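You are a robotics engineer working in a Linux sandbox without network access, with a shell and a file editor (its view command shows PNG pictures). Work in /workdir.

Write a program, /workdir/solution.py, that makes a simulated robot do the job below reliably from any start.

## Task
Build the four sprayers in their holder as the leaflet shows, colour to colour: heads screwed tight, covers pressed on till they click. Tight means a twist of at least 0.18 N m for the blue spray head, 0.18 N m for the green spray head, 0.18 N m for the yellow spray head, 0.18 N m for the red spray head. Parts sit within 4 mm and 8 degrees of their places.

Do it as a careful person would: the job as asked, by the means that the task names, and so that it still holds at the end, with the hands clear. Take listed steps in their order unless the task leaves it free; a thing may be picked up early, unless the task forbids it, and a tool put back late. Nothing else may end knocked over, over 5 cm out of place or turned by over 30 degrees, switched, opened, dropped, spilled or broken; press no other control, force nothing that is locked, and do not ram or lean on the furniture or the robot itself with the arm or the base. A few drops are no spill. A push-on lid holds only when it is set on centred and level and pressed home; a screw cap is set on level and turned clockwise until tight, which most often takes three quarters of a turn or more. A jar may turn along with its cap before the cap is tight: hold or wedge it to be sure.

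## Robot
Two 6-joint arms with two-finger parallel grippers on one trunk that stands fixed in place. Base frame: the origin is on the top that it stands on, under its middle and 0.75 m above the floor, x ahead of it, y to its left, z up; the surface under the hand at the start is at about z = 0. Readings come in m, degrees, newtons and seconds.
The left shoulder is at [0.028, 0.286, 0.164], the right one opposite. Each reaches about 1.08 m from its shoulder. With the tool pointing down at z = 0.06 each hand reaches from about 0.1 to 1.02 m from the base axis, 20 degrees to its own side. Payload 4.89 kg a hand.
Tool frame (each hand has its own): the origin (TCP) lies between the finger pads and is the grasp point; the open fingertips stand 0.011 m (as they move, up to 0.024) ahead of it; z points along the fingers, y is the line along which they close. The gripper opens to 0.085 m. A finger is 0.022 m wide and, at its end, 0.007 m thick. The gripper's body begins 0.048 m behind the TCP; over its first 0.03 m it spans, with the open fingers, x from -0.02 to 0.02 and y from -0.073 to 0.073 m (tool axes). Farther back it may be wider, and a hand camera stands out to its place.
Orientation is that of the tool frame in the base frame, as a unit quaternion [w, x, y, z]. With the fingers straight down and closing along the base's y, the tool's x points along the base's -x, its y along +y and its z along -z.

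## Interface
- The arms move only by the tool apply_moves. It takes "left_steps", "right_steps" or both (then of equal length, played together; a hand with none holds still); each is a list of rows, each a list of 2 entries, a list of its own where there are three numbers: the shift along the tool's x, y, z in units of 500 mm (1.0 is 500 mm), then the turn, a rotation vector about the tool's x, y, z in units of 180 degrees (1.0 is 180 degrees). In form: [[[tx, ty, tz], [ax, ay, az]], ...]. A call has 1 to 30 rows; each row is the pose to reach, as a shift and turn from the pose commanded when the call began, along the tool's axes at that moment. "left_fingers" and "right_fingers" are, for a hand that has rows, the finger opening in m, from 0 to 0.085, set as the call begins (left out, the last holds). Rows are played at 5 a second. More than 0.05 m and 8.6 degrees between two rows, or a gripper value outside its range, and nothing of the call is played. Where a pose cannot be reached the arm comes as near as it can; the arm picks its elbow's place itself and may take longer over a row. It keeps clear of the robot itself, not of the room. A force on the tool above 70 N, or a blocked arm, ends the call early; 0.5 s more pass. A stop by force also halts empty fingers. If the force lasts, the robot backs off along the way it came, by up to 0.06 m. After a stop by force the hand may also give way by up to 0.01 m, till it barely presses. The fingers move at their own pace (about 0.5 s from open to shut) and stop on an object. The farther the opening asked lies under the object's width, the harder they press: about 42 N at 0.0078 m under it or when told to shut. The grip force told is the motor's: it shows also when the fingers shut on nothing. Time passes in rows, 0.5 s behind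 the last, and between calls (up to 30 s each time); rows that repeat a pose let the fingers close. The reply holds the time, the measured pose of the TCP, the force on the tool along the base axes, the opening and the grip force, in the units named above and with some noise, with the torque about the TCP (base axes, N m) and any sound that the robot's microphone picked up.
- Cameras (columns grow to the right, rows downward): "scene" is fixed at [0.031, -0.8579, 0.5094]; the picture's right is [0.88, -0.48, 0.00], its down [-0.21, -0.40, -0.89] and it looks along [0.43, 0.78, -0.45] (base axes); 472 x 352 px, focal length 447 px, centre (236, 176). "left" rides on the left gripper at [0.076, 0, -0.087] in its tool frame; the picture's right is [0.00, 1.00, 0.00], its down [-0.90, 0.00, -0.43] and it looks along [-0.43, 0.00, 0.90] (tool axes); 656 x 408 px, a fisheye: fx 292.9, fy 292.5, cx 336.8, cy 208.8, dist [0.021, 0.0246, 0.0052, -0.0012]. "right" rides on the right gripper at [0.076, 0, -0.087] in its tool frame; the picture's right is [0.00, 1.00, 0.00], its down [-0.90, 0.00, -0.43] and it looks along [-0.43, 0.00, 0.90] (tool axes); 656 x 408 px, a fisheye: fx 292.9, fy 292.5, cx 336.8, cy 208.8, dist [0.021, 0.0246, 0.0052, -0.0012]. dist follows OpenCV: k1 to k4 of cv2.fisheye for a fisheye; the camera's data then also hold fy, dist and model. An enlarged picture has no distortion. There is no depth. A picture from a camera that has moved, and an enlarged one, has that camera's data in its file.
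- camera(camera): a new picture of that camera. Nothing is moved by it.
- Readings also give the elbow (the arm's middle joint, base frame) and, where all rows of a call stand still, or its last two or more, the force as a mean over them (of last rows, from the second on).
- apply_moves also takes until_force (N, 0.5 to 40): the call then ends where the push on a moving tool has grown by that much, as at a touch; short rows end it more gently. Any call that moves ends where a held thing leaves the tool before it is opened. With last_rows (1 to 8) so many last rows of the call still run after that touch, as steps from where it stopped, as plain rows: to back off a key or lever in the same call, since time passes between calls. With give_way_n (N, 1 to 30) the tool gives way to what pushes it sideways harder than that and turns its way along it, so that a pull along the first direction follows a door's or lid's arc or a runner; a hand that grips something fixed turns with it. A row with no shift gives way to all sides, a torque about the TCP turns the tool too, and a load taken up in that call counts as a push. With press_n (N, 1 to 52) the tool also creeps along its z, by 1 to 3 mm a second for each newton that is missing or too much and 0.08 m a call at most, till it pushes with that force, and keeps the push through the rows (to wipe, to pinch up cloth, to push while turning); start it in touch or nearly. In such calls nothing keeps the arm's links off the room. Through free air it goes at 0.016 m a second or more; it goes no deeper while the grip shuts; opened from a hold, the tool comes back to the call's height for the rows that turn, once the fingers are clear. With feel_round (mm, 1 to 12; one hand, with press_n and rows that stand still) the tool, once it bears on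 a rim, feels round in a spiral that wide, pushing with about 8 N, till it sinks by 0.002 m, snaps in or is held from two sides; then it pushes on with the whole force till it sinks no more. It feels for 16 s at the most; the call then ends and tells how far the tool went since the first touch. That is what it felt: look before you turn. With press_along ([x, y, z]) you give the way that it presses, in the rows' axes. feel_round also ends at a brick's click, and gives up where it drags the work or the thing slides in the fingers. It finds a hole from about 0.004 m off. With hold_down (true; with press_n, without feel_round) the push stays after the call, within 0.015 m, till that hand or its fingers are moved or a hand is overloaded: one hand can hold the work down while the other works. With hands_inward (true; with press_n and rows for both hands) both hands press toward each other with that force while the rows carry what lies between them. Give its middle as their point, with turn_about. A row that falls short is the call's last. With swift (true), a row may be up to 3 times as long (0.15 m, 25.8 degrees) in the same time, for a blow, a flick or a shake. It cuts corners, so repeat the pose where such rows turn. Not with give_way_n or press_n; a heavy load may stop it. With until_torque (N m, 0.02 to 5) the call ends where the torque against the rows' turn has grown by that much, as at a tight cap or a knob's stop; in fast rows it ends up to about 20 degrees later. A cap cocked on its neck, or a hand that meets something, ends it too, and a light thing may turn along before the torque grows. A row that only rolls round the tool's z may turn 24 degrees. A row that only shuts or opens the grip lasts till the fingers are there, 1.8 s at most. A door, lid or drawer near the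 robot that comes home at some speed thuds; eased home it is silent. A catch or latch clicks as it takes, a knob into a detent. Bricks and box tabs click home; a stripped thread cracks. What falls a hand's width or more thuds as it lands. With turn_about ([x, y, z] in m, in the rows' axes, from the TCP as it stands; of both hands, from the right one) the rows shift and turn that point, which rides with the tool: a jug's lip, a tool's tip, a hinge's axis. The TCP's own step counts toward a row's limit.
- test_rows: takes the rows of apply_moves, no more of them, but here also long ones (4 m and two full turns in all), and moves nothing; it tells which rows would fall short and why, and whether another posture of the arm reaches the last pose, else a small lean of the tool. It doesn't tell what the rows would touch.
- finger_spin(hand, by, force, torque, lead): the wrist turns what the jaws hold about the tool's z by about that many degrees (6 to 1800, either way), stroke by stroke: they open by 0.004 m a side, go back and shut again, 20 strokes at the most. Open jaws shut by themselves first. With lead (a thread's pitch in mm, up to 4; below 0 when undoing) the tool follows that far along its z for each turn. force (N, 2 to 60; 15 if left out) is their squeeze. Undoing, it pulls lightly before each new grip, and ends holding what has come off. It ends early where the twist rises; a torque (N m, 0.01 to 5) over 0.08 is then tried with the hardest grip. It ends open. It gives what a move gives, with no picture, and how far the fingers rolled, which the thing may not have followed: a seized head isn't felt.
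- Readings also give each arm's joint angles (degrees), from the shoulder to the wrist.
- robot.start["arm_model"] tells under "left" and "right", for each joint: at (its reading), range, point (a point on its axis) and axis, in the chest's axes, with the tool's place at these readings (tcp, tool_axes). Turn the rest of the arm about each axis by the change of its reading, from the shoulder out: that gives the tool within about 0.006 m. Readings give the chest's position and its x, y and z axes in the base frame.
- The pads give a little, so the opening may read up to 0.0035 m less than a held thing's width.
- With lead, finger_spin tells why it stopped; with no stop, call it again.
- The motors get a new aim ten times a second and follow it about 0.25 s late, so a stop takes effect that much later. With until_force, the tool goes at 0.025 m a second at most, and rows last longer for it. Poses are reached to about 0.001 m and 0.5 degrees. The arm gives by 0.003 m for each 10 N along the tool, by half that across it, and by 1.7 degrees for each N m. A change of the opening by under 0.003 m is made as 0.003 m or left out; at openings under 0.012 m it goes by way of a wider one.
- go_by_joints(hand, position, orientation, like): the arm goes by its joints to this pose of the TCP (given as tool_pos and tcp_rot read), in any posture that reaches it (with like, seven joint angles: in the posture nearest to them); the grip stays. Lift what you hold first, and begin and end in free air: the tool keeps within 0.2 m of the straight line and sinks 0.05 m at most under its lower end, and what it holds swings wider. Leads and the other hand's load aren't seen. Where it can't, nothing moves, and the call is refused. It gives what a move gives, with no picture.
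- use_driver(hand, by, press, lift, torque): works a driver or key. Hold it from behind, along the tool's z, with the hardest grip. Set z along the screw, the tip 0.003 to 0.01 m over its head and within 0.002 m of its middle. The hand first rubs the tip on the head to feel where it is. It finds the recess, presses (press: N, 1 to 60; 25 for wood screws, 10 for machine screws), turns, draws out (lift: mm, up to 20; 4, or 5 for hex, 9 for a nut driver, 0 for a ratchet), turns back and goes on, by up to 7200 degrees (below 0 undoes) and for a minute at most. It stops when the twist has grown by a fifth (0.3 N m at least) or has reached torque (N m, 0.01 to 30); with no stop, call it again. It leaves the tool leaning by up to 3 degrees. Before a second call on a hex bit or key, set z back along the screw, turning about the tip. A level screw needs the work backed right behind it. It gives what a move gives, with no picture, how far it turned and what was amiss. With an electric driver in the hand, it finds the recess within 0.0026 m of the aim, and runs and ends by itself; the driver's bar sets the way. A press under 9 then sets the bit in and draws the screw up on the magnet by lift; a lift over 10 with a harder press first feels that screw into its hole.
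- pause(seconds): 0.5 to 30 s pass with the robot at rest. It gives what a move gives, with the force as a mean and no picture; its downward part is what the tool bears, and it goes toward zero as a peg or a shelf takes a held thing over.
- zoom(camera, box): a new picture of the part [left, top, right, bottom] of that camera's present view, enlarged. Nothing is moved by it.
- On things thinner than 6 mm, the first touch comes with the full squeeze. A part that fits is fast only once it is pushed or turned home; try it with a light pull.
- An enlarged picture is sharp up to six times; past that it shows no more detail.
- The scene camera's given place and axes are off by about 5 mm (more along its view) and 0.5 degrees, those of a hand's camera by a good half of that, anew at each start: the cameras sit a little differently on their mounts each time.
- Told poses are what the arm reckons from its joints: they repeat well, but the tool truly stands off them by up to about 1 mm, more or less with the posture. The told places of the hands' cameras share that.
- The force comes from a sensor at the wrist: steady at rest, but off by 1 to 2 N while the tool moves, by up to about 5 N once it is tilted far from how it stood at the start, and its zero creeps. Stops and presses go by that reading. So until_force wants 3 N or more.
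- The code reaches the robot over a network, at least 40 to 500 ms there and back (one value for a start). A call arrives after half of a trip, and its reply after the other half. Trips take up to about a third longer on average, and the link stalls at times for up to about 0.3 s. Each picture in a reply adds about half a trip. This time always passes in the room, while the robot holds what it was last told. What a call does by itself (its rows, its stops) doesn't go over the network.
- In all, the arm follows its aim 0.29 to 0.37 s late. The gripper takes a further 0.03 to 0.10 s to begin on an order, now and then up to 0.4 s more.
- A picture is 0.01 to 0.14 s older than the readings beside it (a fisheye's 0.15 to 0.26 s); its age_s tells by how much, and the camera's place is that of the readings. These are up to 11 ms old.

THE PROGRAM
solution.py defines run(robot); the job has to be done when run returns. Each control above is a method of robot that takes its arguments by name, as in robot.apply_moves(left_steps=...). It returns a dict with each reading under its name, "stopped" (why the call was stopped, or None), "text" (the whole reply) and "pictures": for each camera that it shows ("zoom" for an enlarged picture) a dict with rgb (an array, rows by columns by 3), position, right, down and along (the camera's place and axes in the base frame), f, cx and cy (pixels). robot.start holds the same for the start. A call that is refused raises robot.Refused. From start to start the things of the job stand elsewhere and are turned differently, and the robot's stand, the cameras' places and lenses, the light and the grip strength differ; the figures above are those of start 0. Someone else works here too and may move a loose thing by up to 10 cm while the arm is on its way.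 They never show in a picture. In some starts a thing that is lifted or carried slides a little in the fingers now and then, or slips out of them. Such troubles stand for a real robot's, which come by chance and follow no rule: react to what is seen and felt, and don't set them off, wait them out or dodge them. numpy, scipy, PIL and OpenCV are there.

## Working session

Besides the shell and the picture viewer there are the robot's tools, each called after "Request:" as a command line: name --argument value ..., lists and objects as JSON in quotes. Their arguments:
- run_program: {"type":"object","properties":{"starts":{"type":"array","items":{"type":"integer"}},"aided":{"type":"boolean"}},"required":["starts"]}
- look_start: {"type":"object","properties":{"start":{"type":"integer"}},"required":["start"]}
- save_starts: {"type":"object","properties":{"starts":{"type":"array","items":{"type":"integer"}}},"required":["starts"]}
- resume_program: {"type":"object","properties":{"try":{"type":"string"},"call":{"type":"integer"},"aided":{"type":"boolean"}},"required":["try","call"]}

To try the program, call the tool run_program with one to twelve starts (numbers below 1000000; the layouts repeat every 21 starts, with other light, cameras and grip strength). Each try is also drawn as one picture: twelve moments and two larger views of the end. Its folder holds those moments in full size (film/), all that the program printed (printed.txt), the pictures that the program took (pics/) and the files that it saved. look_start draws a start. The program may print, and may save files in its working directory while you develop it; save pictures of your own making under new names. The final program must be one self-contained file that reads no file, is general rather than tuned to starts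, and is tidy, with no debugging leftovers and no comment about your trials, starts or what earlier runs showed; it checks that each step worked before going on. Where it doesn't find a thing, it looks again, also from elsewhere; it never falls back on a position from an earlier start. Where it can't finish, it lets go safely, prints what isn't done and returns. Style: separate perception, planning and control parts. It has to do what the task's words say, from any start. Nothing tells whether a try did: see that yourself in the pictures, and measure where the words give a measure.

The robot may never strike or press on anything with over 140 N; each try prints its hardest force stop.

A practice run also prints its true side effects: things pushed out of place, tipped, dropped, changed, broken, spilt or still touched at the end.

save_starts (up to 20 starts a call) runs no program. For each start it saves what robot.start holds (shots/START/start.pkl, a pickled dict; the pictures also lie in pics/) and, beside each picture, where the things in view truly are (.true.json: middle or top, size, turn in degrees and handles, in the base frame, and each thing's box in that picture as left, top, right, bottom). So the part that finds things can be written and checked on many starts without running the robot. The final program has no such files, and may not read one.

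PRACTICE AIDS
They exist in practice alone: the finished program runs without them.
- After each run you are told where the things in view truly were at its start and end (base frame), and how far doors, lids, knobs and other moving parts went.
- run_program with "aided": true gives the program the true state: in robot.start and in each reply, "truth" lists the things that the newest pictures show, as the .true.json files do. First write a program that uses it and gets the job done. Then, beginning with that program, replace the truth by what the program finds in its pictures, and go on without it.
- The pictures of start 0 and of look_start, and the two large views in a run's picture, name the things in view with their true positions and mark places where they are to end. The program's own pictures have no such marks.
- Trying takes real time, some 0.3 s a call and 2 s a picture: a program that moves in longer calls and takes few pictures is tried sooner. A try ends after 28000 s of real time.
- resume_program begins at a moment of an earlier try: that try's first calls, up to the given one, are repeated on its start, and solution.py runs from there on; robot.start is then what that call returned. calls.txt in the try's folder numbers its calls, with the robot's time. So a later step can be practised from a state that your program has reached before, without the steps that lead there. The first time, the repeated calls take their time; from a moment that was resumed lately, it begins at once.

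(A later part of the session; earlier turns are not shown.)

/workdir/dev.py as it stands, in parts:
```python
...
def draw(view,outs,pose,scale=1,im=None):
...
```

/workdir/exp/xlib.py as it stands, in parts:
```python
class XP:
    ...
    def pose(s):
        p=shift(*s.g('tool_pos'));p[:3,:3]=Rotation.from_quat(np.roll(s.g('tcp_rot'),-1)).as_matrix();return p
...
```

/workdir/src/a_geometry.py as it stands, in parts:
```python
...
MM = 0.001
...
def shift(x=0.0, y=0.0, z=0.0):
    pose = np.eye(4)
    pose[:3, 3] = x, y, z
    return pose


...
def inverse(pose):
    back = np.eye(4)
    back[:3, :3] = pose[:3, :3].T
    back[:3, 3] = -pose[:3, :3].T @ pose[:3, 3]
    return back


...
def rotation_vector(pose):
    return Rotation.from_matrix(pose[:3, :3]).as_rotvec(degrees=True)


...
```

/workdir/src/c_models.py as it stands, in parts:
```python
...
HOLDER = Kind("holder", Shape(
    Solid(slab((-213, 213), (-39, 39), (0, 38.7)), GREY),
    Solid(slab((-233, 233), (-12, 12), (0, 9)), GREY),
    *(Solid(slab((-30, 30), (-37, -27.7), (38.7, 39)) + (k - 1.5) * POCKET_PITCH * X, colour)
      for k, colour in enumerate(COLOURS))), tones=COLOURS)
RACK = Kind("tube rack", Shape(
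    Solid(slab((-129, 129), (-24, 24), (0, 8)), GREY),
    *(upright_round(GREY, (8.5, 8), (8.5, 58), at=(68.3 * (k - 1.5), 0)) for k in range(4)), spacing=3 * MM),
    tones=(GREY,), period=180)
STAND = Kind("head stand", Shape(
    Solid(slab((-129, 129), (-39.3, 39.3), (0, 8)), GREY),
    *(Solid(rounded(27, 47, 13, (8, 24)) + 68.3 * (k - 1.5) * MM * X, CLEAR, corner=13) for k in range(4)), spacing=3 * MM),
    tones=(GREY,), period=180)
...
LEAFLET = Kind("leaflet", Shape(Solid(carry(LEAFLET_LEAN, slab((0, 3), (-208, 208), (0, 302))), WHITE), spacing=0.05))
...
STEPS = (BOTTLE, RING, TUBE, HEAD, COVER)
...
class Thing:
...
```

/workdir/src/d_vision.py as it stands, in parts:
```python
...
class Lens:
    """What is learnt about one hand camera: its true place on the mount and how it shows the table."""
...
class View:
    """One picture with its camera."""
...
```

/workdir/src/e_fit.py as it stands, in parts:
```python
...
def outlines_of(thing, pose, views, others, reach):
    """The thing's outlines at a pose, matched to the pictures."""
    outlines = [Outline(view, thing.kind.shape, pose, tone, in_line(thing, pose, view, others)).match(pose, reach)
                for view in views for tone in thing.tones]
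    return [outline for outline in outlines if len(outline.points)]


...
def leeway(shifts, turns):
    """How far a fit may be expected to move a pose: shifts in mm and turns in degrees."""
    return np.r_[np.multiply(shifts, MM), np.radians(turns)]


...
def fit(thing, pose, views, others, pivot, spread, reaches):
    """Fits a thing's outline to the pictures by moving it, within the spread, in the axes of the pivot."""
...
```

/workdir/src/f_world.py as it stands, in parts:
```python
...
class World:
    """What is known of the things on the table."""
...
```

```bash
cd /workdir; cat runs/025_start9/x.txt | cut -c1-330; cat > rv.py <<'E'
from dev import *
KINDS={k.name:k for k in (HOLDER,RACK,STAND,LEAFLET,*STEPS)}
class Run:
    def __init__(s,name):
        s.dir='/workdir/runs/'+name;s.d=pickle.load(open(s.dir+'/debug.pkl','rb'));s.meta={v[0]:v for v in s.d['views']}
        s.lens={}
        for side,(c,t) in zip(('right','left','scene'),s.d['states'][0]['lens']):
            s.lens[side]=Lens();s.lens[side].correction,s.lens[side].table=c,t
    def view(s,n):
        _,side,told,focal,middle,spheres,_,tool=s.meta[n]
        rgb=cv2.imread(s.dir+'/pics/%03d_zoom.png'%n)[:,:,::-1]
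        v=View(dict(rgb=rgb,f=focal[0],fy=focal[1],cx=middle[0],cy=middle[1],position=told[:3,3],right=told[:3,0],down=told[:3,1],along=told[:3,2]),s.lens[side],spheres.astype(float));v.tool=tool;v.n=n
        return v
    def state(s,n): return [x for x in s.d['states'] if x['n']<=n][-1]
    def world(s,n):
        w=World();st=s.state(n);w.wall=st['wall']
        for t,x in zip((w.holder,w.rack,w.stand,w.leaflet,*w.parts),st['things']): t.pose,t.colour,t.fitted,t.last_seen=x[:4]
        return w
E
cat > t.py <<'E'
from rv import *
f=lambda v,k=1000,d=1:'['+' '.join('%5.*f'%(d,x*k) for x in np.ravel(v))+']'
for name in '021_start9','021_start13':
    R=Run(name);seen=set()
    for n,kn,col,p0,p1,pivot,spread,reaches,others in R.d['fits']:
        if others or n in seen or n not in R.meta or n>760 or (name.endswith('13') and n>130): continue
        seen.add(n);v=R.view(n);t=Thing(KINDS[kn],col,p0);pivot=v.tool@shift(z=0.018);out=[]
        for sp,re in (leeway((1.5,0.7,0.01),(0.01,0.01,0.5)),(2.5,1.2,0.8)),(leeway((3,0.7,4),(0.01,5,0.5)),(9,6,3,1.5,0.8)),(leeway((1,0.7,5),(0.01,1,0.5)),(9,6,3,1.5,0.8)):
            r=fit(t,p0,[v],(),pivot,sp,re);d=inverse(pivot)@r.pose@inverse(p0)@pivot
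            out.append('%3d/%3d %s %5.1f'%(r.agreed.sum(),r.expected.sum(),f(d[:3,3]),rotation_vector(d)[1]))
        print(n,'%-18s'%t,' | '.join(out))
E
OMP_NUM_THREADS=1 python t.py
```

```text
[('red label bottle', [0.345, -0.235, 0.079], 0, -92.0), ('red neck ring', [0.346, -0.235, 0.128], 0, 59.0)]
idle [ 337.7 -243.3  226.6] yaw 56.0 F [  -0.4   -0.4   -0.9] T [  0.07  -0.10   0.04] w 27.2  
peck 0 0 0 [ 338.3 -243.1  212.1] yaw 56.0 F [  -0.5   -0.2    1.6] T [  0.07  -0.08   0.04] w 26.8  
peck 0 1 0 [ 338.2 -242.7  212.6] yaw 56.0 F [  -0.1   -0.2   -0.5] T [  0.01  -0.06   0.03] w 26.8  
peck 0 -1 0 [ 339.6 -243.2  212.4] yaw 56.0 F [  -0.8    0.2    0.7] T [  0.06  -0.08   0.03] w 26.8  
peck 0 2 0 [ 338.0 -242.1  212.5] yaw 56.0 F [  -0.2   -0.6    0.3] T [  0.06  -0.11   0.03] w 26.8  
peck 0 -2 0 [ 339.9 -243.6  212.5] yaw 55.9 F [  -1.1    0.1    1.1] T [  0.07  -0.11   0.02] w 26.8  
peck 0 3.5 0 [ 336.6 -241.9  212.4] yaw 55.9 F [  -0.2   -0.5    0.8] T [  0.00  -0.11   0.03] w 26.8  
peck 0 -3.5 0 [ 340.8 -244.4  212.3] yaw 56.4 F [  -1.2   -0.3    0.7] T [  0.12  -0.13   0.03] w 26.8  
peck 1 0 0 [ 339.0 -244.2  212.0] yaw 56.0 F [  -0.9    0.3    1.5] T [  0.06  -0.12   0.05] w 26.8  
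peck -1 0 0 [ 339.5 -242.5  212.2] yaw 55.9 F [  -0.2    0.0    1.4] T [  0.04  -0.01   0.03] w 26.8  
peck 2 0 0 [ 337.6 -244.3  219.8] yaw 55.9 F [  -0.6   -0.2   -0.4] T [  0.04  -0.12   0.03] w 26.8  
peck -2 0 0 [ 340.0 -241.8  212.7] yaw 55.9 F [  -0.9   -0.3    0.6] T [ -0.02  -0.10   0.04] w 26.8  
peck 3.5 0 0 [ 337.6 -245.3  221.7] yaw 56.4 F [  -0.7   -0.2   -0.6] T [  0.03  -0.15   0.02] w 26.8  
peck -3.5 0 0 [ 340.5 -240.8  220.9] yaw 55.9 F [  -0.3   -0.3    0.8] T [ -0.01  -0.04   0.03] w 26.8  
peck 0 0 2 [ 339.1 -242.8  212.3] yaw 57.9 F [  -0.9    0.1    1.3] T [  0.02  -0.13   0.02] w 26.8  
peck 0 0 -2 [ 338.7 -242.8  217.3] yaw 54.2 F [  -0.8   -0.4   -2.6] T [  0.06  -0.20   0.09] w 26.8  
peck 0 0 4 [ 340.0 -243.7  218.4] yaw 59.6 F [  -1.3   -0.1   -0.9] T [  0.05  -0.23   0.01] w 26.8  
peck 0 0 -4 [ 338.7 -242.6  219.0] yaw 52.4 F [  -0.8   -0.2   -0.7] T [  0.05  -0.16   0.04] w 26.8  
peck 0 0 0 [ 338.7 -243.8  212.2] yaw 56.0 F [  -0.8   -0.1    1.2] T [  0.01  -0.16   0.04] w 26.8  
[('dip tube', [0.345, -0.235, 0.091], 0, -73.0), ('red label bottle', [0.345, -0.235, 0.079], 0, -92.0), ('red neck ring', [0.345, -0.235, 0.127], 0, 60.0)]
push [ 339.8 -242.5  211.1] yaw 56.0 F [  -0.8   -1.3    2.4] T [ -0.04  -0.21   0.02] w 26.8 stopped in row 16 (left hand): the force on the tool changed by as much as was asked; the commanded pose now lies on the row's line, as far along as the tool got snap
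pause [ 339.6 -242.4  211.1] yaw 56.0 F [  -0.6   -0.9    0.6] T [ -0.02  -0.19   0.02] w 26.8  
[('dip tube', [0.346, -0.234, 0.091], 0, -73.0), ('red label bottle', [0.345, -0.235, 0.079], 0, -92.0), ('red neck ring', [0.345, -0.234, 0.128], 0, 60.0)]
open [ 339.5 -242.2  210.7] yaw 56.0 F [  -0.6   -0.6   -0.4] T [  0.07  -0.13   0.04] w 46.0  
up30 [ 339.2 -241.9  241.1] yaw 56.0 F [  -0.7   -0.1   -0.7] T [  0.02  -0.14   0.01] w 46.0  
[('red label bottle', [0.345, -0.235, 0.079], 0, -92.0), ('red neck ring', [0.345, -0.234, 0.128], 0, 60.0)][ WARN:0@0.529] global loadsave.cpp:275 findDecoder imread_('/workdir/runs/021_start9/pics/046_zoom.png'): can't open/read file: check file path/integrity
Traceback (most recent call last):
  File "/workdir/t.py", line 7, in <module>
    seen.add(n);v=R.view(n);t=Thing(KINDS[kn],col,p0);pivot=v.tool@shift(z=0.018);out=[]
                  ~~~~~~^^^
  File "/workdir/rv.py", line 11, in view
    rgb=cv2.imread(s.dir+'/pics/%03d_zoom.png'%n)[:,:,::-1]
        ~~~~~~~~~~~~~~~~~~~~~~~~~~~~~~~~~~~~~~~~~^^^^^^^^^^
TypeError: 'NoneType' object is not subscriptable
```

```bash
cd /workdir && ls runs/021_start9/pics | head -8; ls runs/021_start9/pics | wc -l; python - <<'E'
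import pickle
d=pickle.load(open('/workdir/runs/021_start9/debug.pkl','rb'));print(len(d['views']),[v[0] for v in d['views']][:24])
E
ls runs/021_start9/pics/*.png | sed 's/.*\///' | sort -n | head -30 | tr '\n' ' '
```

```text
000_left.json
000_left.png
000_right.json
000_right.png
000_scene.json
000_scene.png
005_zoom.json
005_zoom.png
1062
528 [4, 5, 7, 8, 10, 11, 13, 14, 16, 19, 22, 23, 25, 26, 28, 29, 31, 32, 34, 38, 40, 46, 52, 55]
000_left.png 000_right.png 000_scene.png 005_zoom.png 006_zoom.png 009_zoom.png 010_zoom.png 013_zoom.png 014_zoom.png 016_zoom.png 017_zoom.png 020_zoom.png 025_zoom.png 029_zoom.png 030_zoom.png 033_zoom.png 034_zoom.png 037_zoom.png 038_zoom.png 040_zoom.png 041_zoom.png 044_zoom.png 050_zoom.png 053_zoom.png 061_zoom.png 068_zoom.png 072_zoom.png 080_zoom.png 087_zoom.png 090_zoom.png 
```

```bash
cd /workdir && python - <<'E'
s=open('rv.py').read()
s=s.replace("        s.lens={}\n","        s.lens={};s.files=dict(zip(s.meta,sorted(glob.glob(s.dir+'/pics/*_zoom.png'),key=lambda p:int(os.path.basename(p).split('_')[0]))))\n")
s=s.replace("cv2.imread(s.dir+'/pics/%03d_zoom.png'%n)","cv2.imread(s.files[n])")
open('rv.py','w').write(s)
E
OMP_NUM_THREADS=1 python t.py
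```

```text
46 red bottle          54/ 62 [  1.2  -0.8   0.0]  -0.0 |  52/ 62 [  2.8  -0.8  -3.9]  -0.9 |  54/ 62 [  1.8  -0.7  -1.5]  -0.5
61 yellow bottle       55/ 62 [  0.0   0.2  -0.0]   0.0 |  52/ 62 [  2.4   0.3  -5.9]  -0.6 |  53/ 62 [  1.5   0.3  -3.6]  -0.2
76 green bottle        53/ 62 [ -0.4  -0.7   0.0]  -0.0 |  53/ 62 [  1.2  -0.6  -3.6]  -1.2 |  53/ 62 [  0.6  -0.6  -2.2]  -0.9
91 blue bottle         51/ 62 [  0.8  -0.3   0.0]  -0.0 |  49/ 62 [  2.8  -0.4  -4.7]  -1.2 |  51/ 62 [  1.2  -0.3  -0.9]  -0.6
108 red neck ring      125/125 [  0.0  -0.2   0.0]  -0.0 | 125/125 [  0.0  -0.2   0.0]  -0.0 | 125/125 [  0.0  -0.2   0.0]  -0.0
125 yellow neck ring   125/126 [  0.2   0.5   0.0]   0.0 | 127/129 [ -1.2   0.5   1.7]   0.0 | 127/129 [ -1.1   0.5   1.6]   0.1
144 green neck ring    127/127 [ -0.3  -0.1  -0.0]  -0.0 | 126/127 [ -0.3  -0.2  -0.1]  -0.4 | 126/127 [ -0.2  -0.2  -0.2]  -0.2
161 blue neck ring     118/126 [  0.6   0.3   0.0]   0.0 | 119/127 [ -1.2   0.3   2.6]  -1.5 | 119/127 [ -0.9   0.3   2.2]  -1.1
205 dip tube            17/ 22 [ -0.5   0.3  -0.0]   0.0 |  18/ 23 [ -0.7   0.3  -0.5]   2.8 |  18/ 23 [  0.0   0.3  -1.1]   0.2
254 dip tube            23/ 27 [  1.6  -1.3   0.0]  -0.0 |  32/ 36 [ -5.8  -2.3  13.7]   0.9 |  30/ 35 [ -3.2  -2.4   9.0]  -0.6
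269 dip tube            15/ 22 [  0.4  -0.6   0.0]  -0.0 |  15/ 22 [  0.2  -0.6   0.4]  -0.0 |  15/ 22 [  0.0  -0.6   0.7]  -0.0
284 dip tube            20/ 21 [  0.7  -0.9   0.0]   0.0 |  20/ 21 [ -1.0  -0.9   2.5]   3.0 |  21/ 22 [ -0.3  -0.9   2.0]   0.1
301 red spray head      60/ 73 [  0.3  -0.6  -0.0]  -0.0 |  64/ 79 [  0.5  -0.6  -0.2]  -1.8 |  62/ 76 [  0.5  -0.6  -0.2]  -1.6
308 red spray head      59/ 77 [  0.2  -0.1  -0.0]  -0.0 |  68/ 78 [  0.3  -0.1  -0.2]  -1.8 |  67/ 77 [  0.3  -0.1  -0.2]  -1.5
316 red spray head      57/ 77 [ -0.1   0.6   0.0]  -0.0 |  80/ 80 [ -1.1   0.6  -0.3]  -4.3 |  79/ 79 [ -0.7   0.6  -0.7]  -3.8
331 red spray head      68/ 77 [  0.8  -0.5   0.0]  -0.0 |  68/ 75 [ -0.1  -0.5   1.0]  -0.7 |  67/ 74 [  0.0  -0.5   0.9]  -0.5
385 yellow spray head   57/ 76 [ -0.2  -0.7  -0.0]  -0.0 |  61/ 74 [  1.1  -0.8  -2.0]  -0.4 |  61/ 74 [  1.1  -0.8  -2.0]  -0.4
434 green spray head    65/ 78 [  0.3  -0.8  -0.0]  -0.0 |  66/ 78 [  1.3  -0.9  -1.5]  -0.1 |  62/ 75 [  1.2  -0.9  -1.4]  -0.1
443 green spray head    48/ 75 [  0.3  -0.0  -0.0]  -0.0 |  65/ 79 [  0.7  -0.1  -1.4]  -2.0 |  63/ 78 [  0.7  -0.1  -1.4]  -1.8
451 green spray head    79/ 79 [ -0.1   0.2  -0.0]  -0.0 |  76/ 76 [  0.4   0.2  -0.6]  -0.1 |  78/ 78 [  0.3   0.2  -0.6]  -0.1
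467 green spray head    73/ 85 [  0.7   0.2  -0.0]  -0.0 |  74/ 85 [  0.4   0.2   0.4]  -1.2 |  72/ 86 [  0.4   0.2   0.3]  -1.1
476 green spray head    71/ 82 [ -0.3   0.8  -0.0]  -0.0 |  73/ 82 [ -0.5   0.8   0.2]  -0.8 |  74/ 84 [ -0.3   0.9   0.0]  -0.6
484 green spray head    73/ 84 [ -0.8  -0.0  -0.0]  -0.0 |  68/ 80 [ -3.7  -0.0   2.4]  -6.2 |  67/ 78 [ -2.9  -0.1   1.1]  -5.2
501 green spray head    74/ 86 [  0.6   0.4   0.0]  -0.0 |  73/ 84 [ -0.3   0.4   1.1]  -1.1 |  73/ 85 [ -0.1   0.4   0.8]  -0.6
545 blue spray head     62/ 76 [  0.2  -0.6  -0.0]   0.0 |  59/ 65 [  2.0  -0.6  -1.3]   3.0 |  67/ 79 [  1.6  -0.6  -1.0]   2.3
554 blue spray head     62/ 74 [ -0.0  -0.0   0.0]   0.0 |  71/ 78 [  1.6  -0.1  -1.4]   2.5 |  71/ 78 [  1.5  -0.1  -1.2]   2.2
564 blue spray head     72/ 77 [  0.3  -0.1  -0.0]   0.0 |  73/ 77 [  2.2  -0.1  -1.7]   2.8 |  74/ 78 [  1.8  -0.1  -1.3]   2.3
591 blue spray head     49/ 74 [ -2.6   1.3  -0.0]   0.0 |  62/ 70 [  0.9  -0.0  -4.9]  -0.8 |  62/ 70 [  0.9   0.0  -4.8]  -0.5
605 blue spray head     70/ 78 [  0.0  -0.6  -0.0]  -0.0 |  72/ 77 [  0.6  -0.6  -0.9]  -0.2 |  71/ 76 [  0.5  -0.6  -0.8]  -0.2
612 blue spray head     70/ 75 [  0.3  -0.2  -0.0]  -0.0 |  69/ 74 [  0.6  -0.2  -0.5]  -0.3 |  69/ 74 [  0.6  -0.2  -0.5]  -0.3
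620 blue spray head     71/ 78 [  0.4   0.5  -0.0]  -0.0 |  74/ 79 [  0.5   0.5  -0.2]  -0.1 |  75/ 80 [  0.5   0.5  -0.2]  -0.1
638 blue spray head     68/ 85 [  0.8   0.6   0.0]   0.0 |  69/ 85 [  0.5   0.6   0.4]   0.0 |  68/ 85 [  0.4   0.6   0.6]  -0.0
730 red pump cover      78/ 83 [ -1.1  -0.5   0.0]  -0.0 |  87/ 88 [ -2.4  -0.2   3.1]  -0.5 |  87/ 87 [ -2.2  -0.2   2.9]  -0.4
743 red pump cover      70/ 86 [  4.1   0.6   0.0]   0.0 |  80/ 88 [  1.7   0.5   1.8]   1.4 |  81/ 87 [  1.4   0.5   2.4]   0.6
746 red pump cover       9/101 [  0.0   1.4   0.0]  -0.0 |  69/114 [-18.0  -0.5  13.6] -12.4 |  50/100 [ -7.9   1.7  -2.5]   5.6
46 red bottle          55/ 65 [  0.6  -0.1  -0.0]   0.0 |  52/ 62 [  3.3  -0.4  -6.7]  -0.7 |  54/ 62 [  2.2  -0.3  -3.9]  -0.2
61 yellow bottle       56/ 62 [ -0.1   0.3  -0.0]   0.0 |  53/ 62 [  2.1   0.5  -5.7]  -0.8 |  53/ 62 [  1.4   0.5  -3.7]  -0.5
75 green bottle        53/ 62 [  0.6   0.4   0.0]  -0.0 |  53/ 62 [  1.8   0.4  -3.0]  -1.1 |  53/ 62 [  1.0   0.4  -1.1]  -0.8
84 green bottle        54/ 62 [  0.2  -0.0   0.0]  -0.0 |  54/ 62 [  1.2   0.0  -2.4]  -0.7 |  54/ 62 [  0.8   0.0  -1.3]  -0.5
92 green bottle        52/ 62 [  1.2   0.4   0.0]  -0.0 |  53/ 62 [  1.6   0.4  -0.9]  -0.8 |  54/ 62 [  1.0   0.4   0.7]  -0.6
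106 green bottle        48/ 62 [  1.0   1.1   0.0]  -0.0 |  50/ 62 [  1.5   0.3  -1.6]  -1.6 |  52/ 62 [  0.8   0.3   0.3]  -1.3
115 green bottle        33/ 75 [  0.5   1.3   0.0]  -0.0 |  50/ 61 [  0.8  -0.6  -2.2]  -2.4 |  51/ 62 [ -0.0  -0.6  -0.2]  -2.0
125 green bottle        52/ 62 [  0.1   0.1   0.0]  -0.0 |  52/ 62 [  0.3   0.1  -0.5]  -0.5 |  53/ 62 [  0.1   0.1  -0.0]  -0.4
```

```bash
cd /workdir && cat > t.py <<'E'
from rv import *
R=Run('021_start9');ims=[]
F={}
for x in R.d['fits']:
    if not x[8]: F.setdefault(x[0],x)
for n in 301,316,638,46,205,730:
    _,kn,col,p0,p1,pivot,spread,reaches,others=F[n];v=R.view(n);t=Thing(KINDS[kn],col,p0)
    r=fit(t,p0,[v],(),v.tool@shift(z=0.018),leeway((3,0.7,4),(0.01,5,0.5)),(9,6,3,1.5,0.8))
    im=draw(v,outlines_of(t,r.pose,[v],(),1.5*MM),r.pose);ims.append(cv2.resize(im,(620,620)))
cv2.imwrite('tmp/a.png',np.vstack([np.hstack(ims[:3]),np.hstack(ims[3:])])[:,:,::-1])
E
OMP_NUM_THREADS=1 python t.py
```

```text
(no output)
```

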